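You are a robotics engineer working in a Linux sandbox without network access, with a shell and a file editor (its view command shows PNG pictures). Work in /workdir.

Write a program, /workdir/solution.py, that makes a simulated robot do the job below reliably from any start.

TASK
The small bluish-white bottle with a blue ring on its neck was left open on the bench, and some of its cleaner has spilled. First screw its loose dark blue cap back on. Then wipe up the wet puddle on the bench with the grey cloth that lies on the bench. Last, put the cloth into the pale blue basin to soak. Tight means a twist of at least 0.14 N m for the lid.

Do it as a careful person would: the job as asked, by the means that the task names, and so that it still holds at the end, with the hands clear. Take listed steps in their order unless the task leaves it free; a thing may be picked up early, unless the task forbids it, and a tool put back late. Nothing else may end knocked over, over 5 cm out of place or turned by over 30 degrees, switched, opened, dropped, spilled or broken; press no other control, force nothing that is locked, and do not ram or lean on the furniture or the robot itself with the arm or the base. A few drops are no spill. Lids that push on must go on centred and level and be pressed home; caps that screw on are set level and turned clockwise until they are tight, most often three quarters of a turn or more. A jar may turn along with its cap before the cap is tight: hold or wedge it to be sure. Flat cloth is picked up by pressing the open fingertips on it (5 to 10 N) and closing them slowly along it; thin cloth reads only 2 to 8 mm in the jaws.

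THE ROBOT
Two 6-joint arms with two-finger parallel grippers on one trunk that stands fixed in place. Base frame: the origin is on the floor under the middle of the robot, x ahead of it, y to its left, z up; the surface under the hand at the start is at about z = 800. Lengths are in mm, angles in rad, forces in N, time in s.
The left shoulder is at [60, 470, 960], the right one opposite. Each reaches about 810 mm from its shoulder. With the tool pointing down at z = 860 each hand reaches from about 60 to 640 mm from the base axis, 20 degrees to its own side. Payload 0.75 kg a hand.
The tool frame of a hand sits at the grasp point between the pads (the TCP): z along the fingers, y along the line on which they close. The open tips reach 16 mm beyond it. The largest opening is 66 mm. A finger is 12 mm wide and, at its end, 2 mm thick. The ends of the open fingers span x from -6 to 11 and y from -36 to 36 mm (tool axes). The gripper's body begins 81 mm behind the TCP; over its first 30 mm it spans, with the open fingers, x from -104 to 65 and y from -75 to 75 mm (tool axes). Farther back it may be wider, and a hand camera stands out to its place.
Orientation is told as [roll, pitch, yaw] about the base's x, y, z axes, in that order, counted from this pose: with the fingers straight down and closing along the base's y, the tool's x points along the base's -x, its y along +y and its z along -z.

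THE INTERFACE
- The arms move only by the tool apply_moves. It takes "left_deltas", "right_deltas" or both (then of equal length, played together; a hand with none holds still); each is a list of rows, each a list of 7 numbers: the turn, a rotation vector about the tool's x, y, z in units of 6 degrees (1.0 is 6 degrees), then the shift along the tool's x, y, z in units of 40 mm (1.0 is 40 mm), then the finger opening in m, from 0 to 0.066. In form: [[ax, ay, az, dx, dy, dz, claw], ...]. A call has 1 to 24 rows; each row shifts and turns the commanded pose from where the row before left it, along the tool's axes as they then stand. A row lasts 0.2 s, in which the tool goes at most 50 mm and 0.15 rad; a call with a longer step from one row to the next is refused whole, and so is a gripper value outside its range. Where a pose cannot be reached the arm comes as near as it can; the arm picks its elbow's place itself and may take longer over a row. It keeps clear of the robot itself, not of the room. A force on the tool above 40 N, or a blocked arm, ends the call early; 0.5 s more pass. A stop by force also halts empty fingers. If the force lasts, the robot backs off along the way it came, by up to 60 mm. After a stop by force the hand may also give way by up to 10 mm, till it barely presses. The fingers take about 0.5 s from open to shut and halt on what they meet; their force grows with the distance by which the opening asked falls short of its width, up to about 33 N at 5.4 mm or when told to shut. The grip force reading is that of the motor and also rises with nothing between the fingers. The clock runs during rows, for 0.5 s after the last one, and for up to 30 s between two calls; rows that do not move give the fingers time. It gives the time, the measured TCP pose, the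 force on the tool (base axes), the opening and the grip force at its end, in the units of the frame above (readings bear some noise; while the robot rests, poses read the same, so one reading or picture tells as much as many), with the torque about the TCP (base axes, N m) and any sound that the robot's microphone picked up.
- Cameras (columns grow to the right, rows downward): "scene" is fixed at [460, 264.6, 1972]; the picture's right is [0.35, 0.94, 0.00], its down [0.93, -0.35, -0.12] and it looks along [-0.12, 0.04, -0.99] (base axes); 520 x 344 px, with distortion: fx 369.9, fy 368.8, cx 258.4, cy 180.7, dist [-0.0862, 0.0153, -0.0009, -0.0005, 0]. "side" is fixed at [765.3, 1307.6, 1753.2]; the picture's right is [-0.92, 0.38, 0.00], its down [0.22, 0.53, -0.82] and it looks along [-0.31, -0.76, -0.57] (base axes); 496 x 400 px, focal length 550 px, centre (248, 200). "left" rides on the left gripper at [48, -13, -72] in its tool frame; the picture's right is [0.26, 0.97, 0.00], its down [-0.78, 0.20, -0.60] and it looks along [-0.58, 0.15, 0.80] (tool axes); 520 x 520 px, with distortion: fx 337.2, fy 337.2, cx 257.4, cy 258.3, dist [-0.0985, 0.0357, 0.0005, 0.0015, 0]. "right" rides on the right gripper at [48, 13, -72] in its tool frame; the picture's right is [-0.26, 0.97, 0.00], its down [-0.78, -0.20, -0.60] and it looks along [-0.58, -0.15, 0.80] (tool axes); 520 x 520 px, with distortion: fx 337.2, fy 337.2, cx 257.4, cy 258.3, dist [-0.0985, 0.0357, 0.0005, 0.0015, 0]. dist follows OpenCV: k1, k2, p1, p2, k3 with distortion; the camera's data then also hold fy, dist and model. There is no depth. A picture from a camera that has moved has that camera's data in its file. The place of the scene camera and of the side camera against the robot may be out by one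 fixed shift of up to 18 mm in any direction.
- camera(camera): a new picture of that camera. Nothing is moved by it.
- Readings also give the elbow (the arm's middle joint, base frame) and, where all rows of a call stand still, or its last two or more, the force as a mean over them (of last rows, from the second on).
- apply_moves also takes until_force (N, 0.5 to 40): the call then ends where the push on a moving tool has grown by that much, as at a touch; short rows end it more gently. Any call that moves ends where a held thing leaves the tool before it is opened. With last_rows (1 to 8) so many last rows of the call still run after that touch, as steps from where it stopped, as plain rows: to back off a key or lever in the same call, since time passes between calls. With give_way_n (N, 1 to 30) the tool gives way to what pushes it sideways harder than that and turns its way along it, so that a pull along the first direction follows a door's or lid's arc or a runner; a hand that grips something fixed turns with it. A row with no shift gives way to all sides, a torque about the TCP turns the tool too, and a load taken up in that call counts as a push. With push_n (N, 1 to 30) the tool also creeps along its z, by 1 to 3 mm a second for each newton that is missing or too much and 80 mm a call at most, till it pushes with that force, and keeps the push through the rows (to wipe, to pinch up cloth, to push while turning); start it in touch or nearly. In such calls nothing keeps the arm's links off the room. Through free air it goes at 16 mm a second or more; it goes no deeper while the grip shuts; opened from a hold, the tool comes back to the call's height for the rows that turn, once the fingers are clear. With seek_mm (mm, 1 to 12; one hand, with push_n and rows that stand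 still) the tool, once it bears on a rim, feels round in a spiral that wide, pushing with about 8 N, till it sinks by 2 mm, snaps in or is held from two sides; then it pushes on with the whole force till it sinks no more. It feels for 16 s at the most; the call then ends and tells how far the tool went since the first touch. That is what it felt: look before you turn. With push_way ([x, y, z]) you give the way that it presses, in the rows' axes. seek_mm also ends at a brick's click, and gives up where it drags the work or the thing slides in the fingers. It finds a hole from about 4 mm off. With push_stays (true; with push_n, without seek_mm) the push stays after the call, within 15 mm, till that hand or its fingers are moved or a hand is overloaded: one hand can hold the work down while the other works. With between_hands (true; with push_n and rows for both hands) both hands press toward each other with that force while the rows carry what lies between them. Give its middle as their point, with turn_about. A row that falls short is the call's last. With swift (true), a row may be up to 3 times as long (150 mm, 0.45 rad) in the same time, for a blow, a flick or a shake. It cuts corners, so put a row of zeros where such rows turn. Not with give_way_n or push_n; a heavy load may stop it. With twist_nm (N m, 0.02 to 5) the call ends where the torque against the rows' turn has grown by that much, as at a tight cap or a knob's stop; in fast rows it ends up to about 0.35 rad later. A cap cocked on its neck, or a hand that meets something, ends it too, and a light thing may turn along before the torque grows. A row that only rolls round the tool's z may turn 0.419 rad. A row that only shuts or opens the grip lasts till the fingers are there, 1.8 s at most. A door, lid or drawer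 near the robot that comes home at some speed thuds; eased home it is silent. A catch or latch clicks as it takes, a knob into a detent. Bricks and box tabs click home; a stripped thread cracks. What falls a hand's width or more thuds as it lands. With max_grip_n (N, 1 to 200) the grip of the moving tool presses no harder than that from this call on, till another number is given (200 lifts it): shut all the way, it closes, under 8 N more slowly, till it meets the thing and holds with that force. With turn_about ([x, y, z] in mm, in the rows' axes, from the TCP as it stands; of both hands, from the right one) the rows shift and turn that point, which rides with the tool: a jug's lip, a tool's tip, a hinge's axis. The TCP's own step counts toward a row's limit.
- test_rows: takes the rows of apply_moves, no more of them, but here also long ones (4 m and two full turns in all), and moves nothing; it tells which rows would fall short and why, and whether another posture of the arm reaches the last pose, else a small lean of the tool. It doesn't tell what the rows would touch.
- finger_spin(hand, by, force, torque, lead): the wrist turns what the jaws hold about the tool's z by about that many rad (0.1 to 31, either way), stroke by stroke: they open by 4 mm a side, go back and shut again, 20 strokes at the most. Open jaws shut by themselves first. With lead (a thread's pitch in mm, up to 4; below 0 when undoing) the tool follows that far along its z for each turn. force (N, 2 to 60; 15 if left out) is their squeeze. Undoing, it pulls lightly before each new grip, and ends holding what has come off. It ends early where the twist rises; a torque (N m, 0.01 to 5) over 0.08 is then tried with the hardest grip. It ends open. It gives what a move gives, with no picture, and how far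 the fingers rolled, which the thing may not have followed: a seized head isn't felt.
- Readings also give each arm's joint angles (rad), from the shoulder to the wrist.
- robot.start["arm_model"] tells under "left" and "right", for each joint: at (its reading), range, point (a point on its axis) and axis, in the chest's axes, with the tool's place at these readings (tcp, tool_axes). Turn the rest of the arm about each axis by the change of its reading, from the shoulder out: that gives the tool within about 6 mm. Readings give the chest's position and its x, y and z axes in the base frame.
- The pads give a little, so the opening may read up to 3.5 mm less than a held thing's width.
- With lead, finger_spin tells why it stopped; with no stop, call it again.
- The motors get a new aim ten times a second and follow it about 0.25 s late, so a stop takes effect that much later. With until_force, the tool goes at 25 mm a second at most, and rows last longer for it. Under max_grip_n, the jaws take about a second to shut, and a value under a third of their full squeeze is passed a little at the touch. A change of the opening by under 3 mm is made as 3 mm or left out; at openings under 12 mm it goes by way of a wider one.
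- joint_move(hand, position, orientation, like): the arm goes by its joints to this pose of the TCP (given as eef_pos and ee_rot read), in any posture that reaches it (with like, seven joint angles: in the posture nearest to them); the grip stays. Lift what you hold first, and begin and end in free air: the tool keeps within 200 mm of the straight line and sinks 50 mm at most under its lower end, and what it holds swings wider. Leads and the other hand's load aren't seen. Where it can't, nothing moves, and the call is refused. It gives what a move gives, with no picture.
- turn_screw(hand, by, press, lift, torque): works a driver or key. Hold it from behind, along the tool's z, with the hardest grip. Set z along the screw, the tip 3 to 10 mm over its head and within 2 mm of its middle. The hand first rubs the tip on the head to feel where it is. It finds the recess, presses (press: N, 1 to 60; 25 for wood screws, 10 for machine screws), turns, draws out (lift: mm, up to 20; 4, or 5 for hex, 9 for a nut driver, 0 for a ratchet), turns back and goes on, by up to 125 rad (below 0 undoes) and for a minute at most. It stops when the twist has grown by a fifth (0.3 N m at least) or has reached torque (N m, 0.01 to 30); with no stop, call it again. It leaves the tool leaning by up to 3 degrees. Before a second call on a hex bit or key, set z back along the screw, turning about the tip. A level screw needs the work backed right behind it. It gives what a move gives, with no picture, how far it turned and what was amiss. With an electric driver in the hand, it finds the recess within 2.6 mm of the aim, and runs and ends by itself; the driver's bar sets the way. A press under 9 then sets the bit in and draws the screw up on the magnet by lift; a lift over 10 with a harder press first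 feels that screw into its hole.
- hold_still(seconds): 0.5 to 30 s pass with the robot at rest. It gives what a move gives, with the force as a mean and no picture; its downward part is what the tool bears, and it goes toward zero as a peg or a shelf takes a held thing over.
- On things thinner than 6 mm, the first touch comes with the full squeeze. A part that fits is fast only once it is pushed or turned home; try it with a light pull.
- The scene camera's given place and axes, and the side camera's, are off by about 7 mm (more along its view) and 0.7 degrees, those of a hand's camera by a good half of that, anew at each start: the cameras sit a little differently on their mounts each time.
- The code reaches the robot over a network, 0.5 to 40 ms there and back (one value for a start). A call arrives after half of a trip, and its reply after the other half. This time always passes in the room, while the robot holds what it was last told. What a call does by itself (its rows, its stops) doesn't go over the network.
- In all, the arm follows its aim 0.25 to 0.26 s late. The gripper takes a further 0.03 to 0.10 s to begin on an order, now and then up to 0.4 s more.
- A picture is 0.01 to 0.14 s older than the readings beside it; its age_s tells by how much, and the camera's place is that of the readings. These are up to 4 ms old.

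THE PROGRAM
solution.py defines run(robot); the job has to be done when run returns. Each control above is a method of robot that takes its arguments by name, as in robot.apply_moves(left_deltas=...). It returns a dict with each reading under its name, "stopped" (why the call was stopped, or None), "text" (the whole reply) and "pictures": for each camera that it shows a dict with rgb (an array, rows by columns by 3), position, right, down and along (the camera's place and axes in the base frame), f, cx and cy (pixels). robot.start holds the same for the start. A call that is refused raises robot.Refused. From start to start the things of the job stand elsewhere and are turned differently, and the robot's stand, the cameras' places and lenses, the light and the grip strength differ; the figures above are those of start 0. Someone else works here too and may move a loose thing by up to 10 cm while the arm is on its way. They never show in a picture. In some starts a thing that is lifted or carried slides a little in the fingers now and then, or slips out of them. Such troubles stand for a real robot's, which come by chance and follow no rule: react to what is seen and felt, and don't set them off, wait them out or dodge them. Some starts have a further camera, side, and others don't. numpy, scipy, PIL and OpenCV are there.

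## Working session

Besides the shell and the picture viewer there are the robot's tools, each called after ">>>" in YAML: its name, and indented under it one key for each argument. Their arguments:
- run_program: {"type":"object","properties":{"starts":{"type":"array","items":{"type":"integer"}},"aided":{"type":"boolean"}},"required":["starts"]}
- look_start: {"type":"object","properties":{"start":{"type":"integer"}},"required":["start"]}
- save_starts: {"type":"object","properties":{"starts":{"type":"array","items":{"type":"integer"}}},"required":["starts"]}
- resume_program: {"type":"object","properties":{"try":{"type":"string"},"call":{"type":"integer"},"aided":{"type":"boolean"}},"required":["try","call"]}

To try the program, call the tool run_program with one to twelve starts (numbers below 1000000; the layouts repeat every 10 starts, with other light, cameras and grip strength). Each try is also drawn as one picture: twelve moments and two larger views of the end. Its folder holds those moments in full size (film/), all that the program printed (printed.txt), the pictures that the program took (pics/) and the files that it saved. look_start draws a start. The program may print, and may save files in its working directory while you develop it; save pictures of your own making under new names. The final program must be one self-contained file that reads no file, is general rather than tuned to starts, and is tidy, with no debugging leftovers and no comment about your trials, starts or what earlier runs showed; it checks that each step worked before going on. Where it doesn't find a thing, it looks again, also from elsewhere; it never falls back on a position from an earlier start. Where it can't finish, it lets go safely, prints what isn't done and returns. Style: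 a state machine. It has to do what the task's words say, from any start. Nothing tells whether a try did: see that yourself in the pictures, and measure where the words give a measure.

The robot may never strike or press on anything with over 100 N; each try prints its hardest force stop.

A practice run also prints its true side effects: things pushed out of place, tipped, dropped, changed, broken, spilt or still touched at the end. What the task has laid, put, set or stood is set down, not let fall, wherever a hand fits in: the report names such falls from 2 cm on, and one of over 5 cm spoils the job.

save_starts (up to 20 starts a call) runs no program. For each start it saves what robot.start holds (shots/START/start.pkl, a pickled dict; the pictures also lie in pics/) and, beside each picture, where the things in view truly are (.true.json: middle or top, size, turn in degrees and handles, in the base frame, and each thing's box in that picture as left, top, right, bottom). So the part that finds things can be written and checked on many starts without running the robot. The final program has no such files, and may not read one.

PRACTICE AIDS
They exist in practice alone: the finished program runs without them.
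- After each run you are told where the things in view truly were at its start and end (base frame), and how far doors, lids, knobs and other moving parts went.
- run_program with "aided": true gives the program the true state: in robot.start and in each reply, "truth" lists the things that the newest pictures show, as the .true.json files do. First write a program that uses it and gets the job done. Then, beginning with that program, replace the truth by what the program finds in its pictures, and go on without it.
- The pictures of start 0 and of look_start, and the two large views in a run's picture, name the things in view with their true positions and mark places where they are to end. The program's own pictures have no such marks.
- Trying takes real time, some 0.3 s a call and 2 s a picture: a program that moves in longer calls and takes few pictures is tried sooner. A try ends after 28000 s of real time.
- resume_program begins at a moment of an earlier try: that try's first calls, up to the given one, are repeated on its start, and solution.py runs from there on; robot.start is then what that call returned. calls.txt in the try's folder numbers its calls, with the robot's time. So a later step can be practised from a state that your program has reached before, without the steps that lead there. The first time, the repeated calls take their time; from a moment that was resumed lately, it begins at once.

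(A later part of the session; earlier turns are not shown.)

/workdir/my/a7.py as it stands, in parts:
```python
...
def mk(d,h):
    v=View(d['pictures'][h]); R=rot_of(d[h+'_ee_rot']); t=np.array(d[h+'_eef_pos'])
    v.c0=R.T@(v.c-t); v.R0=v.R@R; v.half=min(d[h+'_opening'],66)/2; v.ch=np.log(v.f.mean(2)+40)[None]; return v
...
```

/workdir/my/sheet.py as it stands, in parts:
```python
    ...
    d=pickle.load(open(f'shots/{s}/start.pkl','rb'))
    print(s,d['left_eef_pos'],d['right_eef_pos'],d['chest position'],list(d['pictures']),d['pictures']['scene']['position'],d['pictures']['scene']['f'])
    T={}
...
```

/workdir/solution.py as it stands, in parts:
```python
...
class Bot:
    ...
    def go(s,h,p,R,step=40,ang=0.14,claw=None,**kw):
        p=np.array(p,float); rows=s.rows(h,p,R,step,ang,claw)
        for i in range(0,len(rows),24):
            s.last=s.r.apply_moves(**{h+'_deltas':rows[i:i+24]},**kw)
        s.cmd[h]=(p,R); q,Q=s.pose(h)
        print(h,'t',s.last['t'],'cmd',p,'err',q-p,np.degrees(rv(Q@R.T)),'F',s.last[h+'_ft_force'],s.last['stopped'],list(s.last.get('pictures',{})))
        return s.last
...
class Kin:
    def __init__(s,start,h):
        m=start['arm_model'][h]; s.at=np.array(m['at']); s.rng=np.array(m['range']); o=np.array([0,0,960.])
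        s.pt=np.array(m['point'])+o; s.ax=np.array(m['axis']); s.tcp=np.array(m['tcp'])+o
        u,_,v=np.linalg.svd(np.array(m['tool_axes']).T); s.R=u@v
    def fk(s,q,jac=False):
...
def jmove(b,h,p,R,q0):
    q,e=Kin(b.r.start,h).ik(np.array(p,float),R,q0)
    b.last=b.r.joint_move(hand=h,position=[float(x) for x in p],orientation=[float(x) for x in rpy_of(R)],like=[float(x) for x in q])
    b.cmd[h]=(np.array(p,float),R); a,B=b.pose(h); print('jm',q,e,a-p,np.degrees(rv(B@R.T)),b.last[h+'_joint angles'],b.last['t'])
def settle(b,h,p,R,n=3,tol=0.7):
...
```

```bash
cd /workdir; mkdir -p src; cat > src/a_geom.py <<'E'
"""Cap the bottle, wipe up the puddle with the cloth, and put the cloth in the basin.

The right hand steadies the bottle; the left hand works the cap and the cloth.
The fixed cameras give rough places. Every grip is aimed with the hand's own
camera, which sees things relative to the fingers, so errors in the arm's
readings cancel. Lengths are in mm, angles in rad.
"""
import cv2
import numpy as np
from scipy import ndimage
from scipy.spatial.transform import Rotation

UP = np.array([0.0, 0.0, 1.0])
FINGERS_DOWN = np.diag([-1.0, 1.0, -1.0])
OPEN = 66.0

CAP_RADIUS, CAP_HEIGHT = 14.0, 28.0
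BODY_RADIUS, NECK_RADIUS, MOUTH_RADIUS, RING_RADIUS = 30.0, 11.3, 9.75, 12.8
# Heights on the bottle, counted from its blue ring.
FOOT, HEEL, SHOULDER, MOUTH = -153.7, -128.0, -30.5, 29.3
BASIN_RADIUS, BASIN_HEIGHT = 185.0, 131.0


class Trouble(Exception):
    """A step did not work out."""


# ---------------------------------------------------------------- geometry

def unit(v):
    v = np.asarray(v, float)
    return v / max(np.linalg.norm(v), 1e-9)


def length(v):
    return float(np.linalg.norm(v))


def turn(vector):
    return cv2.Rodrigues(np.asarray(vector, float))[0]


def turn_vector(matrix):
    return Rotation.from_matrix(matrix).as_rotvec()


def angle_between(a, b):
    return float(np.arccos(np.clip(unit(a) @ unit(b), -1, 1)))


def swing(a, b):
    """The least rotation that takes direction a to direction b."""
    return turn(unit(np.cross(a, b)) * angle_between(a, b))


def orthonormal(matrix):
    u, _, v = np.linalg.svd(np.asarray(matrix, float))
    return u @ v


def heading(angle):
    return np.array([np.cos(angle), np.sin(angle), 0.0])


def bearing(v):
    return float(np.arctan2(v[1], v[0]))


def level(v):
    return np.array([v[0], v[1], 0.0])


def at_height(point, z):
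    return np.array([point[0], point[1], z], float)


def tool_axes(along, camera_side):
    """Tool axes with the fingers pointing `along` and the hand camera towards `camera_side`."""
    z = unit(along)
    y = unit(np.cross(z, camera_side))
    return np.column_stack([np.cross(y, z), y, z])


E
cat > src/b_view.py <<'E'
# ---------------------------------------------------------------- pictures

class View:
    """A picture together with the pose and the lens of its camera."""

    def __init__(self, picture):
        self.axes = orthonormal([picture["right"], picture["down"], picture["along"]])
        self.eye = np.array(picture["position"], float)
        self.lens = np.array([[picture["f"], 0, picture["cx"]],
                              [0, picture.get("fy", picture["f"]), picture["cy"]], [0, 0, 1]], float)
        self.dist = np.array(picture.get("dist", np.zeros(5)), float)
        self.rgb = np.asarray(picture["rgb"], np.float32)
        smooth = cv2.GaussianBlur(self.rgb, (0, 0), 0.8)
        smooth *= 170 / np.percentile(smooth[..., 1], 80)
        r, g, b = smooth.transpose(2, 0, 1)
        self.grey = (r + g + b) / 3
        self.blue = (b - np.maximum(r, g)) / (b + 25)
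        self.black = smooth.max(2) < 58
        self.channels = [self.grey, 2.5 * (b - r), 2.5 * (b - g)]
        self.size = np.array(self.grey.shape[::-1])

    def pixels(self, points):
        local = (np.atleast_2d(points) - self.eye) @ self.axes.T
        x, y = (local[:, :2] / np.maximum(local[:, 2:], 1)).T
        k1, k2, p1, p2, k3 = self.dist
        rr = np.minimum(x * x + y * y, 1.6)
        gain = 1 + rr * (k1 + rr * (k2 + rr * k3))
        bent = np.column_stack([x * gain + 2 * p1 * x * y + p2 * (rr + 2 * x * x),
                                y * gain + 2 * p2 * x * y + p1 * (rr + 2 * y * y)])
        return bent * np.diag(self.lens)[:2] + self.lens[:2, 2]

    def rays(self, pixels):
        flat = cv2.undistortPoints(np.array(pixels, float).reshape(-1, 1, 2), self.lens, self.dist)
        rays = np.column_stack([flat.reshape(-1, 2), np.ones(len(flat))]) @ self.axes
        return rays / np.linalg.norm(rays, axis=1, keepdims=True)

    def inside(self, pixels, margin=3):
        return ((pixels >= margin) & (pixels < self.size - 1 - margin)).all(-1)


def sample(image, pixels):
    return ndimage.map_coordinates(image, [pixels[..., 1], pixels[..., 0]], order=1, mode="nearest")


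def find_edges(view, pixels, kind, reach):
    """Searches across a projected curve; gives the points found, their normals and their weights."""
    tangent = np.gradient(pixels, axis=0)
    tangent /= np.linalg.norm(tangent, axis=1, keepdims=True) + 1e-9
    normal = tangent[:, ::-1] * [1, -1]
    steps = np.arange(-reach - 1, reach + 1.01, 0.5)
    across = pixels[:, None] + steps[:, None] * normal[:, None]

    def profile(image):
        return sum(sample(image, across + k * tangent[:, None]) for k in (-1.5, 0, 1.5)) / 3

    def slope(image):
        values = profile(image)
        return values[:, 2:] - values[:, :-2]

    if kind == "ring":
        strength = 60 * np.maximum(profile(view.blue)[:, 1:-1] - 0.14, 0)
    elif kind == "cap" and reach > 2:
        strength = 80 * np.abs(slope(view.blue))
    elif kind == "finger":
        strength = np.abs(slope(view.grey))
    else:
        strength = np.sqrt(sum(slope(channel) ** 2 for channel in view.channels))
    steps = steps[1:-1]
    best = np.clip(np.argmax(strength * np.exp(-0.5 * (steps / reach) ** 2), 1), 1, len(steps) - 2)
    a, b, c = (strength[np.arange(len(best)), best + k] for k in (-1, 0, 1))
    offset = steps[best] + 0.25 * np.clip((a - c) / np.minimum(a - 2 * b + c, -1e-9), -1, 1)
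    found = pixels + offset[:, None] * normal
    visible = view.inside(pixels)
    if kind in ("cap", "body"):
        black = (view.black & (view.blue < 0.2)).astype(np.float32)
        for side in (-3, 3):
            visible &= sample(black, found + side * normal) < 0.5
    weight = visible * (b >= np.maximum(a, c)) * np.clip(b / 7, 0, 1)
    return found, normal, weight, visible


def fit_outline(view, outline, guess, spread, reaches):
    """Adjusts the numbers in `guess` until the curves of `outline(x)` lie on the picture's edges.

    `outline(x)` gives (pixels, kind) pairs, and `spread` is how far each number may be off.
    Returns the numbers and, for each kind, the share of its visible points that lie on an edge.
    """
    guess, spread = np.asarray(guess, float), np.asarray(spread, float)
    x = guess.copy()

    def points(values):
        return np.vstack([pixels for pixels, _ in outline(values)])

    for reach in reaches:
        curves = outline(x)
        found, normal, weight, visible = map(np.concatenate, zip(
            *(find_edges(view, pixels, kind, reach) for pixels, kind in curves)))
        for _ in range(3):
            now = points(x)
            miss = ((found - now) * normal).sum(1)
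            gain = np.column_stack([((points(x + 1e-3 * step) - now) * normal).sum(1) * 1e3
                                    for step in np.diag(spread)])
            trust = weight / (1 + (3 * miss / reach) ** 2)
            x += spread * np.linalg.solve(gain.T @ (gain * trust[:, None]) + 2 * np.eye(len(x)),
                                          gain.T @ (trust * miss) - 2 * (x - guess) / spread)
    kinds = np.concatenate([[kind] * len(pixels) for pixels, kind in curves])
    good = (np.abs(((found - points(x)) * normal).sum(1)) < 1.3) & (weight > 0.4)
    return x, {kind: good[kinds == kind].sum() / max(visible[kinds == kind].sum(), 0.4 * (kinds == kind).sum())
               for kind in set(kinds)}


class Round:
    """A round thing's origin and axis; gives its circles and side lines as an eye sees them."""

    def __init__(self, origin, axis, support=None):
        self.origin, self.axis, self.support = np.asarray(origin, float), unit(axis), support

    def at(self, height):
        return self.origin + height * self.axis

    def moved(self, x):
        """Shifted by x[:3] and tipped by x[3:5]."""
        a = unit(np.cross(self.axis, np.eye(3)[np.argmin(np.abs(self.axis))]))
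        return Round(self.origin + x[:3], self.axis + x[3] * a + x[4] * np.cross(self.axis, a))

    def facing(self, eye):
        """The direction towards the eye, the one across it, and the eye's distance and height."""
        height = (eye - self.origin) @ self.axis
        out = eye - self.at(height)
        return unit(out), np.cross(self.axis, unit(out)), max(length(out), 1e-3), height

    def arc(self, eye, radius, height, first, last, count):
        near, across, _, _ = self.facing(eye)
        angles = np.linspace(first, last, count)[:, None]
        return self.at(height) + radius * (np.cos(angles) * near + np.sin(angles) * across)

    def flanks(self, eye, low, high, count):
        """The two side lines of the cone between two (radius, height) pairs."""
        near, across, distance, eye_height = self.facing(eye)
        radius, height = np.linspace(low, high, count).T[:, :, None]
        taper = (high[0] - low[0]) / (high[1] - low[1])
        cos = np.clip((low[0] + taper * (eye_height - low[1])) / distance, -0.98, 0.98)
        return [self.origin + height * self.axis + radius * (cos * near + side * np.sqrt(1 - cos ** 2) * across)
                for side in (1, -1)]


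def fit_round(view, guess, curves, shift, tip, reaches):
    def outline(x):
        return [(view.pixels(points), kind) for points, kind in curves(guess.moved(x))]

    x, support = fit_outline(view, outline, np.zeros(5), [shift] * 3 + [tip] * 2, reaches)
    thing = guess.moved(x)
    thing.support = support
    return thing


def blue_blobs(view, threshold, least):
    """The pixels of each patch of strong blue."""
    labels, count = ndimage.label(view.blue > threshold, np.ones((3, 3)))
    blobs = [np.argwhere(labels[box] == i + 1)[:, ::-1] + [box[1].start, box[0].start]
             for i, box in enumerate(ndimage.find_objects(labels))]
    return [blob for blob in blobs if len(blob) >= least]


def fit_bottle(view, guess, shift=15.0, tip=0.08, reaches=(10, 7, 5, 3, 2, 2)):
    eye = view.eye
    _, _, distance, height = guess.facing(eye)
    from_above = height > 1.9 * distance

    def curves(b):
        lines = [(b.arc(eye, RING_RADIUS, 0, -1.5, 1.5, 30), "ring")]
        sides = b.flanks(eye, (NECK_RADIUS, 5), (NECK_RADIUS, MOUTH - 2), 10) if distance > 30 else []
        if distance > 45:
            sides += b.flanks(eye, (BODY_RADIUS, HEEL + 5), (BODY_RADIUS, SHOULDER - 10), 12 if from_above else 30)
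        if from_above:
            sides += [b.arc(eye, BODY_RADIUS, SHOULDER, a, a + 1.2, 20) for a in (1.1, -2.3)]
            sides += [b.arc(eye, BODY_RADIUS, HEEL, -1, 1, 20)]
        elif abs(height) < 0.8 * distance:
            sides += b.flanks(eye, (25.4, -22.9), (14.5, -4.6), 10)
        if height > MOUTH + 0.3 * distance:
            lines += [(b.arc(eye, MOUTH_RADIUS, MOUTH, -3.1, 3.1, 40), "mouth")]
            sides += [b.arc(eye, NECK_RADIUS, MOUTH, 1.7, 4.6, 20)]
        elif height < MOUTH:
            sides += [b.arc(eye, NECK_RADIUS, MOUTH, -1.2, 1.2, 10)]
        return lines + [(points, "body") for points in sides]

    return fit_round(view, guess, curves, shift, tip, reaches)


def find_bottle(view, expected, within):
    """The bottle whose ring shows in a hand picture nearest to the expected one, or None."""
    best = None
    for blob in blue_blobs(view, 0.22, 25):
        rays = view.rays(blob[:: max(1, len(blob) // 150)])
        middle = unit(rays.mean(0))
        sideways = rays @ unit(np.cross(middle, expected.axis))
        distance = (2 * RING_RADIUS + 1.5) / max(np.ptp(sideways), 1e-3)
        guess = Round(view.eye + middle * distance, expected.axis)
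        guess.origin += guess.origin - guess.arc(view.eye, RING_RADIUS, 0, -1.7, 1.7, 15).mean(0)
        if length(guess.origin - expected.origin) > within + 40:
            continue
        bottle = fit_bottle(view, guess)
        score = bottle.support["body"] + bottle.support["ring"] + bottle.support.get("mouth", 0)
        if (bottle.support["ring"] > 0.6 and bottle.support["body"] > 0.45
                and abs(bottle.origin[2] - expected.origin[2]) < 30
                and length(level(bottle.origin - expected.origin)) < within and (best is None or score > best[0])):
            best = score, bottle
    return best and best[1]


def cap_curves(cap, eye, sense):
    """The outline of a cap, whose end at `sense` times its axis is the one nearer to the eye."""
    _, _, distance, _ = cap.facing(eye)
    edge = np.arccos(min(CAP_RADIUS / distance, 0.98))
    end = sense * CAP_HEIGHT / 2
    lines = [cap.arc(eye, CAP_RADIUS - 0.3, end, edge, 2 * np.pi - edge, 45),
             cap.arc(eye, CAP_RADIUS, -end, -edge, edge, 30)]
    lines += cap.flanks(eye, (CAP_RADIUS, -10), (CAP_RADIUS, 10), 8)
    return [(points, "cap") for points in lines]


def fit_cap(view, guess, shift=10.0, tip=0.05, reaches=(10, 6, 4, 3, 2, 2)):
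    sense = np.sign(guess.facing(view.eye)[3])
    return fit_round(view, guess, lambda cap: cap_curves(cap, view.eye, sense), shift, tip, reaches)


def find_cap(view, expected, within):
    """The cap that shows in a hand picture nearest to the expected one, or None."""
    found = []
    for blob in blue_blobs(view, 0.33, 250):
        middle = unit(view.rays(blob[:: len(blob) // 150]).mean(0))
        lean = angle_between(middle, expected.axis)
        face = np.pi * CAP_RADIUS ** 2 * abs(np.cos(lean)) + 2 * CAP_RADIUS * CAP_HEIGHT * np.sin(lean)
        solid_angle = len(blob) * (middle @ view.axes[2]) ** 3 / view.lens[0, 0] ** 2
        guess = Round(view.eye + middle * (np.sqrt(face / solid_angle) + 3), expected.axis)
        if length(guess.origin - expected.origin) < within + 30:
            cap = fit_cap(view, guess)
            if cap.support["cap"] > 0.6 and length(cap.origin - expected.origin) < within:
                found.append(cap)
    return min(found, key=lambda cap: length(cap.origin - expected.origin), default=None)


# The edges of a fingertip that stand out in the hand camera: tool axes, y from the pad's face.
FINGER_EDGES = (((-0.7, -0.1, 14.1), (-8.9, 2.0, -9.9), 25),
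                ((7.1, -0.1, 15.6), (1.6, -0.2, 15.5), 8),
                ((9.7, 2.7, 13.4), (16.5, 12.8, -16.3), 20))


def fit_mount(view, opening):
    """Corrects a view that is given in tool axes by the look of the fingers; tells if that worked."""
    eye, axes = view.eye, view.axes
    edges = [(np.linspace(a, b, count) + [0, opening / 2, 0]) * [1, side, 1]
             for side in (-1, 1) for a, b, count in FINGER_EDGES]

    def outline(x):
        view.eye, view.axes = eye + x[:3], axes @ turn(x[3:])
        return [(view.pixels(edge), "finger") for edge in edges]

    contrast = np.hypot(*np.gradient(cv2.GaussianBlur(view.grey, (0, 0), 2.5)))
    shifts = np.mgrid[-10:11, -10:11, -5:6:5].reshape(3, -1).T @ axes
    points = (np.vstack(edges) - shifts[:, None]).reshape(-1, 3)
    scores = sample(np.sqrt(contrast), view.pixels(points)).reshape(len(shifts), -1).sum(1)
    x, support = fit_outline(view, outline, np.r_[shifts[np.argmax(scores)], 0, 0, 0],
                             [5, 5, 5, 0.008, 0.008, 0.008], (8, 5, 3, 2, 2))
    outline(x)
    return support["finger"] > 0.75


E
cat > src/c_arm.py <<'E'
# ---------------------------------------------------------------- arms

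class Arm:
    """One arm: its kinematics, its moves and its camera."""

    def __init__(self, rig, name):
        self.rig, self.name = rig, name
        start = rig.robot.start
        model = start["arm_model"][name]
        chest = np.array(start["chest position"], float)
        self.zero, self.limits = np.array(model["at"]), np.array(model["range"])
        self.pivots, self.joint_axes = np.array(model["point"]) + chest, np.array(model["axis"])
        self.zero_tcp, self.zero_axes = np.array(model["tcp"]) + chest, orthonormal(model["tool_axes"]).T
        self.shoulder = self.pivots[1]
        self.claw = OPEN
        self.mount = None

    def read(self, what):
        return np.array(self.rig.reading[f"{self.name}_{what}"], float)

    @property
    def tcp(self):
        return self.read("eef_pos")

    @property
    def axes(self):
        return Rotation.from_euler("xyz", self.read("ee_rot")).as_matrix() @ FINGERS_DOWN

    @property
    def joints(self):
        return self.read("joint angles")

    @property
    def opening(self):
        return float(self.read("opening"))

    def outward(self, point):
        """The level direction from the shoulder to a point."""
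        return unit(level(point - self.shoulder))

    def span(self, point):
        return length(level(point - self.shoulder))

    def forward(self, joints):
        """The TCP, the tool's axes, the joints' places and the joints' axes at these angles."""
        rotation, shift, pivots, axes = np.eye(3), np.zeros(3), [], []
        for pivot, axis, angle in zip(self.pivots, self.joint_axes, joints - self.zero):
            pivots.append(rotation @ pivot + shift)
            axes.append(rotation @ axis)
            rotation = rotation @ turn(axis * angle)
            shift = pivots[-1] - rotation @ pivot
        return rotation @ self.zero_tcp + shift, rotation @ self.zero_axes, np.array(pivots), np.array(axes)

    def solve(self, tcp, axes, joints):
        """The joint angles for a pose, beginning from `joints`, and how far they miss it."""
        joints = np.array(joints, float)
        for _ in range(40):
            now, now_axes, pivots, joint_axes = self.forward(joints)
            error = np.r_[tcp - now, 200 * cv2.Rodrigues(axes @ now_axes.T)[0].ravel()]
            if length(error) < 0.2:
                break
            jacobian = np.hstack([np.cross(joint_axes, now - pivots), 200 * joint_axes]).T
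            step = jacobian.T @ np.linalg.solve(jacobian @ jacobian.T + 25 * np.eye(6), error)
            joints = np.clip(joints + step * min(1, 0.4 / np.abs(step).max()),
                             self.limits[:, 0] + 0.03, self.limits[:, 1] - 0.03)
        return joints, length(error)

    def path(self, tcp, axes, pace):
        """Poses on a straight way to the goal; the wrist rolls whichever way its range allows."""
        start, start_axes = self.tcp, self.axes
        lean = turn_vector(swing(start_axes[:, 2], axes[:, 2]))
        roll = turn_vector(start_axes.T @ turn(-lean) @ axes)[2]
        options = []
        for roll in (roll, roll - 2 * np.pi * np.sign(roll)):
            count = int(max(length(tcp - start) / pace, np.hypot(length(lean), roll) / min(0.14, pace / 150))) + 1
            poses = [(start + (tcp - start) * t, turn(lean * t) @ start_axes @ turn(UP * roll * t))
                     for t in np.linspace(0, 1, count + 1)]
            joints = self.joints
            for pose in poses[1:]:
                joints, miss = self.solve(*pose, joints)
            options.append((miss, poses))
            if miss < 30:
                break
        return min(options, key=lambda option: option[0])[1]

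    def row(self, shift=(0, 0, 0), rotation=(0, 0, 0)):
        return [float(v) for v in (*np.divide(rotation, np.radians(6)), *np.divide(shift, 40), self.claw / 1000)]

    def rows(self, poses):
        return [self.row(a_axes.T @ (b - a), turn_vector(a_axes.T @ b_axes))
                for (a, a_axes), (b, b_axes) in zip(poses, poses[1:])]

    def play(self, rows, **options):
        """Plays rows; returns why they were stopped, or None."""
        for i in range(0, len(rows), 24):
            stopped = self.rig.call("apply_moves", **{f"{self.name}_deltas": rows[i:i + 24]}, **options)["stopped"]
            if stopped:
                return stopped
        return None

    def step(self, tcp, axes=None, pace=30, **options):
        """One straight move, counted from the measured pose."""
        axes = self.axes if axes is None else axes
        return self.play(self.rows(self.path(np.asarray(tcp, float), axes, pace)), **options)

    def move(self, tcp, axes=None, pace=30, near=8.0, near_z=None, tries=4):
        """Goes to a pose through free air, and makes up for what the joints' friction holds back."""
        axes = self.axes if axes is None else axes
        for _ in range(tries):
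            stopped = self.step(tcp, axes, pace)
            if stopped:
                raise Trouble(f"the {self.name} arm was stopped: {stopped}")
            error = tcp - self.tcp
            if length(level(error)) < near and abs(error[2]) < (near_z or near):
                return
        if length(error) > 25:
            raise Trouble(f"the {self.name} hand does not reach its goal")

    def change_posture(self, tcp, axes, like):
        joints, _ = self.solve(tcp, axes, like)
        self.rig.call("joint_move", hand=self.name, position=tcp.tolist(), like=joints.tolist(),
                      orientation=Rotation.from_matrix(axes @ FINGERS_DOWN).as_euler("xyz").tolist())

    def grip(self, opening, force=200, rows=3):
        self.claw = opening
        self.play([self.row()] * rows, max_grip_n=force)

    def picture(self):
        return self.rig.call("camera", camera=self.name)["pictures"][self.name]

    def calibrate(self):
        """Finds how the camera sits on the hand from a picture of the open fingers."""
        view = View(self.picture())
        view.eye, view.axes = self.axes.T @ (view.eye - self.tcp), view.axes @ self.axes
        if fit_mount(view, min(self.opening, OPEN)):
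            self.mount = view.eye, view.axes
        return self.mount is not None

    def look(self):
        """A new picture, placed by the arm's readings and the calibrated mount."""
        view = View(self.picture())
        view.eye, view.axes = self.tcp + self.axes @ self.mount[0], self.mount[1] @ self.axes.T
        return view


class Rig:
    """The robot and its newest readings."""

    def __init__(self, robot):
        self.robot, self.reading = robot, dict(robot.start)
        self.left, self.right = Arm(self, "left"), Arm(self, "right")

    def call(self, control, **arguments):
        try:
            reply = getattr(self.robot, control)(**arguments)
        except self.robot.Refused as refusal:
            raise Trouble(f"{control} was refused: {refusal}") from refusal
        self.reading.update(reply)
        return reply


E
cat > src/dbg.py <<'E'

import pickle
np.set_printoptions(precision=1, suppress=True, linewidth=170)
LOG=[]
_call=Rig.call
def _logged(self,control,**a):
    r=_call(self,control,**a)
    LOG.append(dict(control=control,args=a,reading={k:v for k,v in self.reading.items() if k not in('pictures','arm_model')},pictures=r.get('pictures') if control=='camera' else None,mounts={x.name:x.mount for x in(self.left,self.right)}))
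    return r
Rig.call=_logged
def dump(): pickle.dump(LOG,open('log.pkl','wb'))
def tru(rig,name):
    for t in rig.reading.get('truth',[]):
        if t['name'].endswith(name): return t
def tt(rig,name):
    t=tru(rig,name); return t and (t['centre'],t.get('tilt'),t.get('yaw'))
def show(tag,b): print(tag, None if b is None else (b.origin,np.degrees(b.axis[:2]),{str(k):round(float(v),2) for k,v in (b.support or {}).items()}))
def notes(r): return [l for l in r['text'].split('\n') if not l.startswith(('left_','right_','chest','t:')) and 'joints allow' not in l]
E
cat > my/e4.py <<'E'
def run(robot):
    try: main(robot)
    finally: dump()
def main(robot):
    rig=Rig(robot); L,R=rig.left,rig.right
    B=at_height(tru(rig,'bottle')['centre'],800-FOOT); C=np.array(tru(rig,'lid')['centre'])
    out=R.outward(B)
    R.move(at_height(B-out*220,1080),tool_axes(-UP,-out)); print(R.calibrate(),R.mount[0])
    pitch=0.17; ax=tool_axes(out*np.cos(pitch)-UP*np.sin(pitch),-UP)
    G=B-UP*65
    R.change_posture(G-ax[:,2]*130+UP*50,ax,[bearing(out),-0.3,0,2.6,0,-1,0])
    b=Round(B,UP)
    for back in(120,70,40):
        R.move(b.at(-65)-ax[:,2]*back,ax,near=2,near_z=12); b=find_bottle(R.look(),b,60); show('R bottle',b)
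        z=unit(out-b.axis*(out@b.axis)); ax=tool_axes(z*np.cos(pitch)-b.axis*np.sin(pitch),-b.axis)
    R.move(b.at(-65)-ax[:,2]*25,ax,near=1.5,near_z=12)
    R.move(b.at(-65)+ax[:,2]*2,ax,near=1.5,near_z=12,pace=12); v=R.look(); show('R in',fit_bottle(v,b)); print(R.tcp,tt(rig,'bottle'))
    R.grip(0,15,6); v=R.look(); show('R held',fit_bottle(v,b)); print(R.tcp,R.opening,R.read('grasp_force'),tt(rig,'bottle'))
    ax=tool_axes(-UP,heading(np.radians(150)))
    L.move(at_height(C,1060),ax); print(L.calibrate(),L.mount[0])
    for d in (heading(1)*40,heading(2)*60,heading(3)*30):
      for a in (1,2.6):
        L.move(at_height(B+d,1050),tool_axes(-UP,heading(a))); show('L bottle',find_bottle(L.look(),Round(B,UP),60))
    L.move(at_height(C,1050),ax)
    c=Round(C,UP)
    for up in(150,90,50,30):
        L.move(c.at(up),ax,near=1.5,near_z=5); v=L.look(); c=find_cap(v,Round(c.origin,UP),50); show('cap',c); show('  free',fit_cap(v,c,tip=0.3))
    L.move(c.at(9),ax,near=1.2,near_z=2,pace=10); print(L.tcp); v=L.look(); show('cap',fit_cap(v,c))
    L.grip(0,20,6); v=L.look(); c=fit_cap(v,c); show('cap held',c); print(L.opening,L.axes.T@(c.origin-L.tcp),L.axes.T@c.axis*57,tt(rig,'lid'))
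    L.move(at_height(L.tcp,1050))
    for i in range(2):
        v=L.look(); c=fit_cap(v,Round(L.tcp+L.axes[:,2]*9,-L.axes[:,2]),tip=0.15); show('cap up',c); print(L.tcp,L.opening,L.axes.T@(c.origin-L.tcp),L.axes.T@c.axis*57,tt(rig,'lid'))
        if i==0: L.move(at_height(B+heading(1)*-20,1050),tool_axes(-UP,heading(1)))
    show('L bottle',find_bottle(v,Round(B,UP),60))
    R.look()
E
cat > mk.sh <<'E'
cd /workdir; cat src/[a-z]_*.py src/dbg.py $1 > solution.py; python3 -m py_compile solution.py
E
sh mk.sh my/e4.py
```

```text
(no output)
```

>>> run_program:
  starts: [0]
  aided: true

```text
start 0: the program crashed; ended at 10 s after 11 calls; force stops 0; side effects: none; picture: runs/005_start0/film.png
truly, at the start (base frame, mm): tile wash bottle middle [286.0, 29.0, 891.0], turned -147.0 degrees; square grey cloth middle [519.0, -43.0, 818.0], its own corners [[547.0, 30.0, 803.0], [478.0, -51.0, 803.0], [532.0, -192.0, 803.0], [433.0, -22.0, 804.0]], 33% lying open; pale blue basin middle [469.0, 518.0, 866.0], turned -17.0 degrees; lid middle [310.0, 170.0, 814.0], turned -90.0 degrees
truly, at the end (base frame, mm): tile wash bottle middle [286.0, 29.0, 891.0], turned -147.0 degrees; square grey cloth middle [519.0, -43.0, 818.0], its own corners [[547.0, 30.0, 803.0], [478.0, -51.0, 803.0], [532.0, -192.0, 803.0], [433.0, -22.0, 804.0]], 33% lying open; pale blue basin middle [469.0, 518.0, 866.0], turned -17.0 degrees; lid middle [310.0, 170.0, 814.0], turned -90.0 degrees
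truly, parts that move: green bench drawer slides from 0 (shut) to 330 (open) mm: 0 at the start, 0 to 0 on the way, 0 at the end
True [ 44.4   9.5 -73.5]
R bottle (array([298.7,  23.7, 960.4]), array([1. , 0.7]), {'ring': 0.7, 'body': 0.73})
R bottle (array([296.6,  23.9, 960.1]), array([0.8, 0.1]), {'ring': 0.73, 'body': 0.7})
R bottle None
Traceback (most recent call last):
  File "solution.py", line 532, in run
    try: main(robot)
         ~~~~^^^^^^^
  File "solution.py", line 545, in main
    z=unit(out-b.axis*(out@b.axis)); ax=tool_axes(z*np.cos(pitch)-b.axis*np.sin(pitch),-b.axis)
               ^^^^^^
AttributeError: 'NoneType' object has no attribute 'axis'
```

```bash
cd /workdir; cat > my/off.py <<'E'
import glob,pickle,sys
for f in sorted(glob.glob('/workdir/src/[a-z]_*.py')): exec(compile(open(f).read(),f,'exec'))
np.set_printoptions(precision=1, suppress=True, linewidth=170)
def load(run): return pickle.load(open(glob.glob(f'/workdir/runs/{run}*/log.pkl')[0],'rb'))
def pose(e,h): return np.array(e['reading'][h+'_eef_pos']),Rotation.from_euler('xyz',e['reading'][h+'_ee_rot']).as_matrix()@FINGERS_DOWN
def views(L,cam):
    out=[]
    for i,e in enumerate(L):
        if e['pictures'] and cam in e['pictures']:
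            v=View(e['pictures'][cam]); v.e=e; v.i=i+1
            if cam in('left','right'):
                v.tcp,v.tool=pose(e,cam); m=e['mounts'][cam]
                if m is not None: v.eye,v.axes=v.tcp+v.tool@m[0],m[1]@v.tool.T
            out.append(v)
    return out
LAST=[]
_fo=fit_outline
def fit_outline(view,outline,*a):
    x,s=_fo(view,outline,*a); LAST[:]=outline(x); view.last=list(LAST); return x,s
def draw(v,k=1,crop=None,sz=None):
    im=cv2.resize(v.rgb[...,::-1].astype(np.uint8),None,fx=k,fy=k,interpolation=cv2.INTER_CUBIC); cs=getattr(v,'last',[])
    for px,kind in cs:
        for q in px: cv2.circle(im,tuple(np.round(q*k+(k-1)/2).astype(int).tolist()),1,(0,0,255),-1)
    if crop:
        q=np.vstack([p for p,_ in cs]).mean(0)*k if cs else np.array(im.shape[1::-1])/2
        q=np.clip(q-crop/2,0,np.array(im.shape[1::-1])-crop).astype(int); im=im[q[1]:q[1]+crop,q[0]:q[0]+crop].copy()
    cv2.putText(im,str(getattr(v,'i','')),(3,14),0,0.5,(0,0,255),1)
    return im
def sheet(ims,cols,out='/workdir/my/a.png',sz=None):
    if sz: ims=[cv2.resize(i,None,fx=sz/max(i.shape),fy=sz/max(i.shape),interpolation=cv2.INTER_AREA) for i in ims]
    H=max(i.shape[0] for i in ims); W=max(i.shape[1] for i in ims); ims=[cv2.copyMakeBorder(i,0,H-i.shape[0],0,W-i.shape[1],0) for i in ims]
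    while len(ims)%cols: ims.append(np.zeros_like(ims[0]))
    cv2.imwrite(out,np.vstack([np.hstack(ims[i:i+cols]) for i in range(0,len(ims),cols)]))
def show(tag,b): print(tag, None if b is None else (b.origin,np.degrees(b.axis[:2]),{str(k):round(float(v),2) for k,v in (b.support or {}).items()}))
E
cat > my/t.py <<'E'
from off import *
V=views(load('005'),'right')[1:]; ims=[]
for v in V:
    show('',fit_bottle(v,Round([296.6,23.9,958],UP))); ims.append(draw(v)); print([len(b) for b in blue_blobs(v,0.22,25)])
ims.append(cv2.cvtColor((np.clip(v.blue*3,0,1)*255).astype(np.uint8),cv2.COLOR_GRAY2BGR))
sheet(ims[1:],3)
E
python3 my/t.py
```

```text
 (array([298.6,  23.5, 960.3]), array([1. , 0.6]), {'body': 0.73, 'ring': 0.7})
[287, 101, 75]
 (array([296.5,  23.8, 960.1]), array([0.7, 0.1]), {'body': 0.76, 'ring': 0.73})
[204, 115]
 (array([295.2,  23.7, 959.7]), array([ 0.8, -0.2]), {'body': 0.76, 'ring': 0.6})
[263, 25, 111]
```

View /workdir/my/a.png

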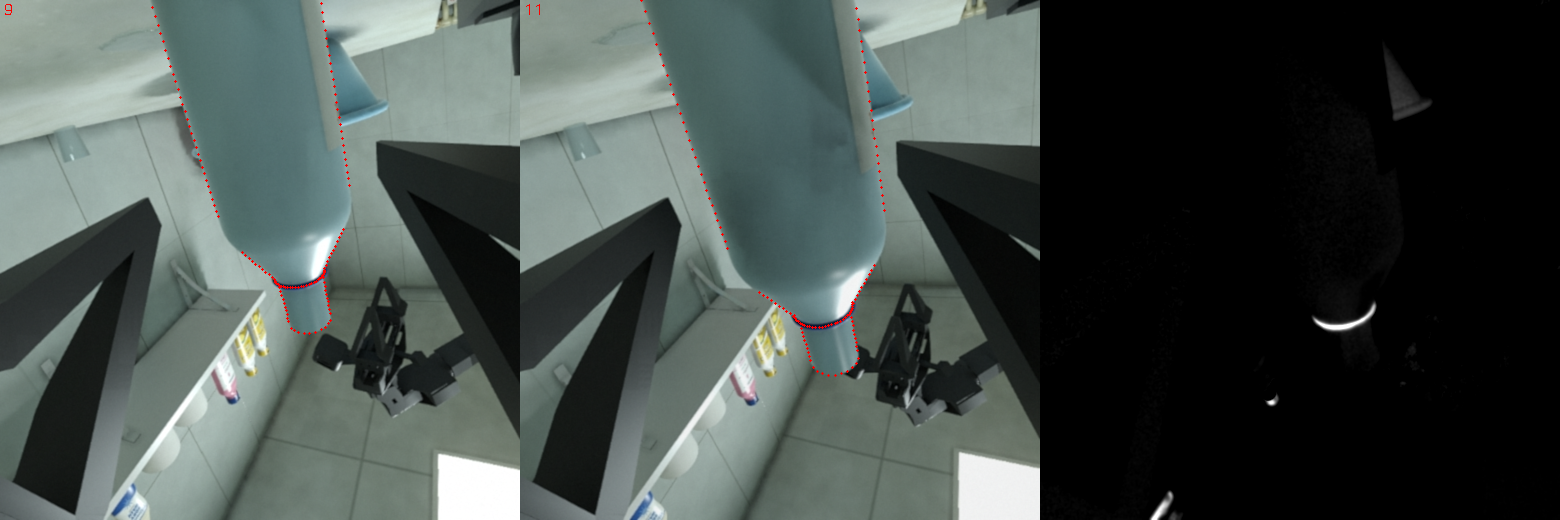

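```bash
cd /workdir; python3 - <<'E'
s=open('src/b_view.py').read()
s=s.replace('''lines = [(b.arc(eye, RING_RADIUS, 0, -1.5, 1.5, 30), "ring")]''','''lines = [(b.arc(eye, RING_RADIUS, 0, -shown, shown, 30), "ring")]''')
s=s.replace('''    from_above = height > 1.9 * distance
''','''    from_above = height > 1.9 * distance
    shown = 1.5 if height > 0 else 1.1
''')
s=s.replace("< 1.3) & (weight > 0.4)","< np.where(kinds == \"ring\", 2, 1.3)) & (weight > 0.4)")
open('src/b_view.py','w').write(s)
E
sh mk.sh my/e4.py
```

```text
(no output)
```

>>> run_program:
  starts: [0]
  aided: true

```text
start 0: the program crashed; ended at 44 s after 42 calls; force stops 0; side effects: tile wash is still touched; picture: runs/006_start0/film.png
truly, at the start (base frame, mm): tile wash bottle middle [286.0, 29.0, 891.0], turned -147.0 degrees; square grey cloth middle [519.0, -43.0, 818.0], its own corners [[547.0, 30.0, 803.0], [478.0, -51.0, 803.0], [532.0, -192.0, 803.0], [433.0, -22.0, 804.0]], 33% lying open; pale blue basin middle [469.0, 518.0, 866.0], turned -17.0 degrees; lid middle [310.0, 170.0, 814.0], turned -90.0 degrees
truly, at the end (base frame, mm): tile wash bottle middle [288.0, 30.0, 892.0], turned -147.0 degrees; square grey cloth middle [519.0, -43.0, 818.0], its own corners [[547.0, 30.0, 803.0], [478.0, -51.0, 803.0], [532.0, -192.0, 803.0], [433.0, -22.0, 804.0]], 33% lying open; pale blue basin middle [469.0, 518.0, 866.0], turned -17.0 degrees; lid middle [310.0, 170.0, 814.0], turned -90.0 degrees
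truly, parts that move: green bench drawer slides from 0 (shut) to 330 (open) mm: 0 at the start, 0 to 0 on the way, 0 at the end
True [ 44.3   9.6 -73.5]
R bottle (array([298.8,  23.3, 960.1]), array([1. , 0.7]), {'ring': 0.7, 'body': 0.72})
R bottle (array([296.7,  24. , 960. ]), array([0.8, 0.2]), {'ring': 0.77, 'body': 0.78})
R bottle (array([295.2,  23.9, 959.7]), array([ 0.9, -0.2]), {'ring': 0.8, 'body': 0.64})
R in (array([293.5,  23.6, 958.9]), array([ 0.6, -0.9]), {'ring': 0.2, 'body': 0.59})
[295.9  25.8 893.6] ([286.0, 29.0, 891.0], 0, -147.0)
R held (array([295.9,  23.6, 960.8]), array([ 0.7, -0.9]), {'ring': 0.4, 'body': 0.59})
[296.2  27.4 894.3] 55.5 12.8 ([288.0, 29.0, 892.0], 0, -147.0)
True [ 47.3 -11.4 -75.1]
L bottle (array([290.5,  40.5, 947.5]), array([-1.2, -2.8]), {'ring': 0.97, 'body': 0.61, 'mouth': 0.85})
L bottle None
L bottle None
L bottle (array([290.5,  35.9, 947.1]), array([-0.2, -3.8]), {'ring': 0.63, 'body': 0.49, 'mouth': 0.7})
L bottle None
L bottle None
cap (array([316.4, 182.8, 808.8]), array([-0.2, -2.5]), {'cap': 0.65})
  free (array([315.5, 182.8, 812.5]), array([-1.9, -2.7]), {'cap': 0.77})
cap None
Traceback (most recent call last):
  File "solution.py", line 533, in run
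    try: main(robot)
         ~~~~^^^^^^^
  File "solution.py", line 558, in main
    L.move(c.at(up),ax,near=1.5,near_z=5); v=L.look(); c=find_cap(v,Round(c.origin,UP),50); show('cap',c); show('  free',fit_cap(v,c,tip=0.3))
                                                                                                                         ~~~~~~~^^^^^^^^^^^^^
  File "solution.py", line 307, in fit_cap
    sense = np.sign(guess.facing(view.eye)[3])
                    ^^^^^^^^^^^^
AttributeError: 'NoneType' object has no attribute 'facing'
```

```bash
cd /workdir; cat > my/t.py <<'E'
from off import *
L=load('006'); V=views(L,'left')[1:]; ims=[]
for v in V[:6]:
    show('',fit_bottle(v,Round([291,38,947.5],[0,-.05,1]))); ims.append(draw(v,2,390))
for v in V[6:]:
    show('',fit_cap(v,Round([316,182,808],[0,-.05,1]),tip=0.2)); ims.append(draw(v,4,390))
sheet(ims,4)
E
python3 my/t.py
```

```text
 (array([290.5,  40.5, 947.4]), array([-1.2, -2.8]), {'mouth': 0.82, 'ring': 0.97, 'body': 0.56})
 (array([290.7,  42. , 948.3]), array([-0.5, -3.4]), {'mouth': 0.93, 'ring': 0.27, 'body': 0.7})
 (array([289.4,  38.3, 954.4]), array([-1.3, -1. ]), {'mouth': 0.62, 'ring': 0.57, 'body': 0.49})
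 (array([290.2,  36.2, 947.4]), array([ 0. , -3.9]), {'mouth': 0.65, 'ring': 0.37, 'body': 0.66})
 (array([295.5,  36.5, 950.4]), array([-2. , -2.6]), {'mouth': 0.12, 'ring': 0.07, 'body': 0.56})
 (array([296.4,  36.6, 951.3]), array([-0.4, -2.7]), {'mouth': 0.7, 'ring': 0.3, 'body': 0.64})
 (array([315.6, 182.8, 812.2]), array([-1.8, -2.8]), {'cap': 0.69})
 (array([312.9, 180.1, 811.6]), array([-1.3, -2.3]), {'cap': 0.78})
```

View /workdir/my/a.png

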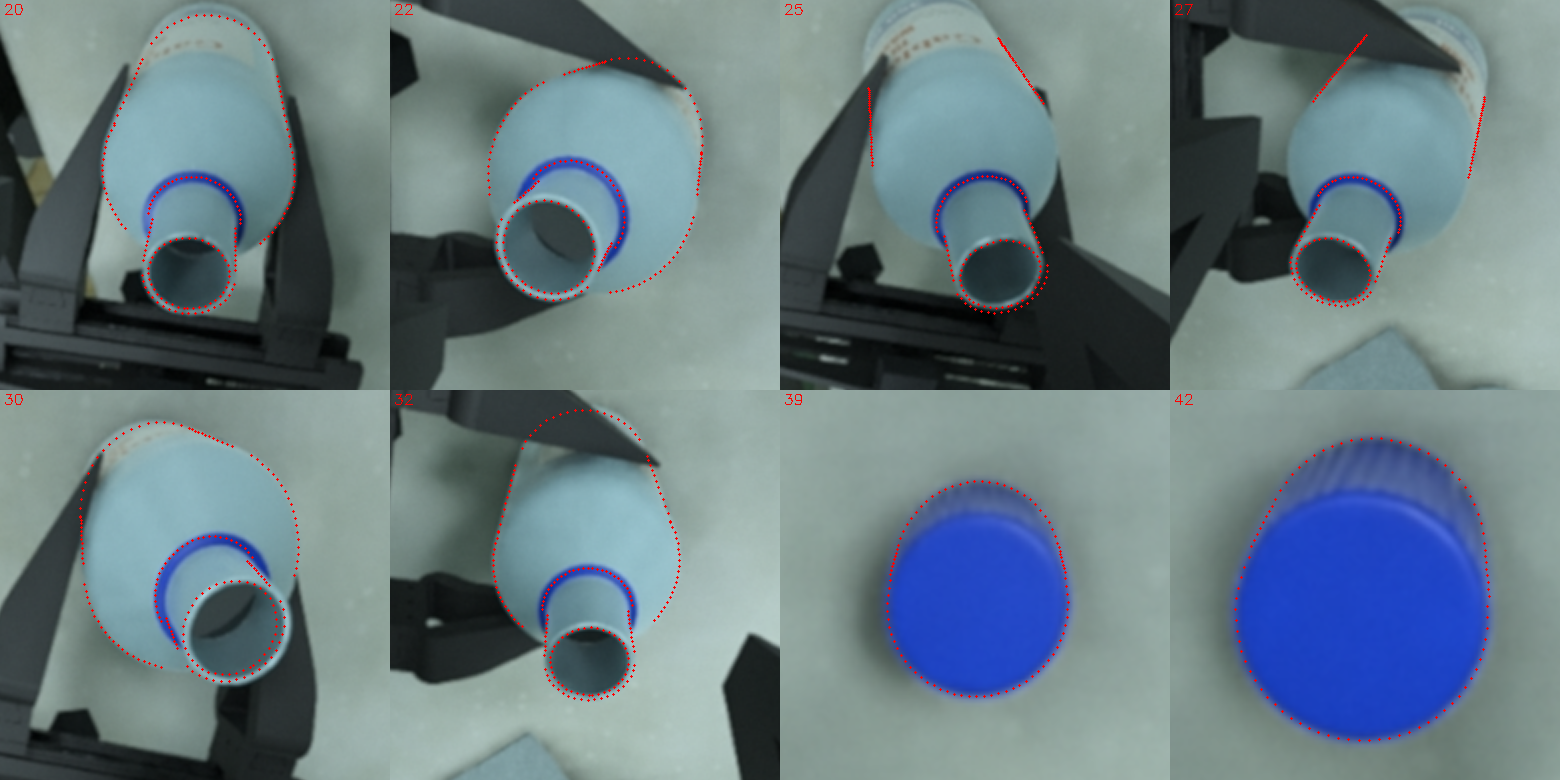

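```bash
cd /workdir; cat > my/e5.py <<'E'
def run(robot):
    try: main(robot)
    finally: dump()
def main(robot):
    rig=Rig(robot); L,R=rig.left,rig.right
    B=at_height(tru(rig,'bottle')['centre'],800-FOOT); C=np.array(tru(rig,'lid')['centre'])
    R.move(np.array([280,-350,1080]),tool_axes(-UP,heading(3.14)))
    ax=tool_axes(-UP,heading(np.radians(150)))
    L.move(at_height(C,1060),ax); print(L.calibrate(),L.mount[0])
    for a,d,z in ((1.2,0,1050),(1.2,30,1030),(1.2,70,1030),(2.0,0,1020),(2.0,40,1050),(2.0,80,1020),(2.0,130,980),(1.2,130,960),(1.2,130,1060),(0.3,20,1040),(3,20,1040)):
        L.move(at_height(B+heading(a)*d,z),tool_axes(-UP,heading(a))); L.look()
    L.move(at_height(C,1060),ax)
    for z in (980,900,860,840):
        L.move(at_height(C,z),tool_axes(-UP,heading(2.6))); L.look()
    L.move(at_height(C,1060),ax)
E
sh mk.sh my/e5.py
```

```text
(no output)
```

>>> run_program:
  starts: [0,16]
  aided: true

```text
start 0: the program ran to its end; ended at 38 s after 44 calls; force stops 0; side effects: none; picture: runs/007_start0/film.png
truly, at the start (base frame, mm): tile wash bottle middle [286.0, 29.0, 891.0], turned -147.0 degrees; square grey cloth middle [519.0, -43.0, 818.0], its own corners [[547.0, 30.0, 803.0], [478.0, -51.0, 803.0], [532.0, -192.0, 803.0], [433.0, -22.0, 804.0]], 33% lying open; pale blue basin middle [469.0, 518.0, 866.0], turned -17.0 degrees; lid middle [310.0, 170.0, 814.0], turned -90.0 degrees
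truly, at the end (base frame, mm): tile wash bottle middle [286.0, 29.0, 891.0], turned -147.0 degrees; square grey cloth middle [519.0, -43.0, 818.0], its own corners [[547.0, 30.0, 803.0], [478.0, -51.0, 803.0], [532.0, -192.0, 803.0], [433.0, -22.0, 804.0]], 33% lying open; pale blue basin middle [469.0, 518.0, 866.0], turned -17.0 degrees; lid middle [310.0, 170.0, 814.0], turned -90.0 degrees
truly, parts that move: green bench drawer slides from 0 (shut) to 330 (open) mm: 0 at the start, 0 to 0 on the way, 0 at the end
True [ 47.3 -11.3 -75.1]

start 16: the program ran to its end; ended at 37 s after 43 calls; force stops 0; side effects: none; picture: runs/007_start16/film.png
truly, at the start (base frame, mm): tile wash bottle middle [266.0, 71.0, 891.0], turned 10.0 degrees; square grey cloth middle [519.0, -43.0, 818.0], its own corners [[547.0, 30.0, 803.0], [478.0, -51.0, 803.0], [532.0, -192.0, 803.0], [433.0, -22.0, 804.0]], 33% lying open; pale blue basin middle [575.0, 470.0, 866.0], turned -5.0 degrees; lid middle [310.0, 170.0, 814.0], turned -90.0 degrees
truly, at the end (base frame, mm): tile wash bottle middle [266.0, 71.0, 891.0], turned 10.0 degrees; square grey cloth middle [519.0, -43.0, 818.0], its own corners [[547.0, 30.0, 803.0], [478.0, -51.0, 803.0], [532.0, -192.0, 803.0], [433.0, -22.0, 804.0]], 33% lying open; pale blue basin middle [575.0, 470.0, 866.0], turned -5.0 degrees; lid middle [310.0, 170.0, 814.0], turned -90.0 degrees
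truly, parts that move: green bench drawer slides from 0 (shut) to 330 (open) mm: 0 at the start, 0 to 0 on the way, 0 at the end; yellow bench drawer slides from 0 (shut) to 330 (open) mm: 0 at the start, 0 to 0 on the way, 0 at the end
True [ 51.5 -11.6 -75.1]
```

```bash
cd /workdir; cat > my/t.py <<'E'
from off import *
ims=[]
for run,B in(('007_start0',[291,38,947.5]),('007_start16',[266,71,953])):
    V=views(load(run),'left')[1:]
    for v in [V[i] for i in (1,5,6,7)]:
        b=find_bottle(v,Round(B,UP),60); show('',b); im=draw(v,1.5,390); v.last=[(np.vstack([p for p,_ in v.last]).mean(0)[None],'')]; ims.append(draw(v,1.5,390))
sheet(ims,4)
E
python3 my/t.py
```

```text
 None
 None
 (array([278. ,  26.9, 946.4]), array([-0.6, -3.2]), {'ring': 0.77, 'body': 0.46, 'mouth': 0.78})
 (array([274.5,  42.4, 948.3]), array([-0.2, -1.5]), {'ring': 0.7, 'body': 0.57, 'mouth': 0.75})
 None
 (array([278.8,  79.1, 947.2]), array([-2.8, -4.5]), {'ring': 0.83, 'body': 0.65, 'mouth': 0.7})
 None
 None
```

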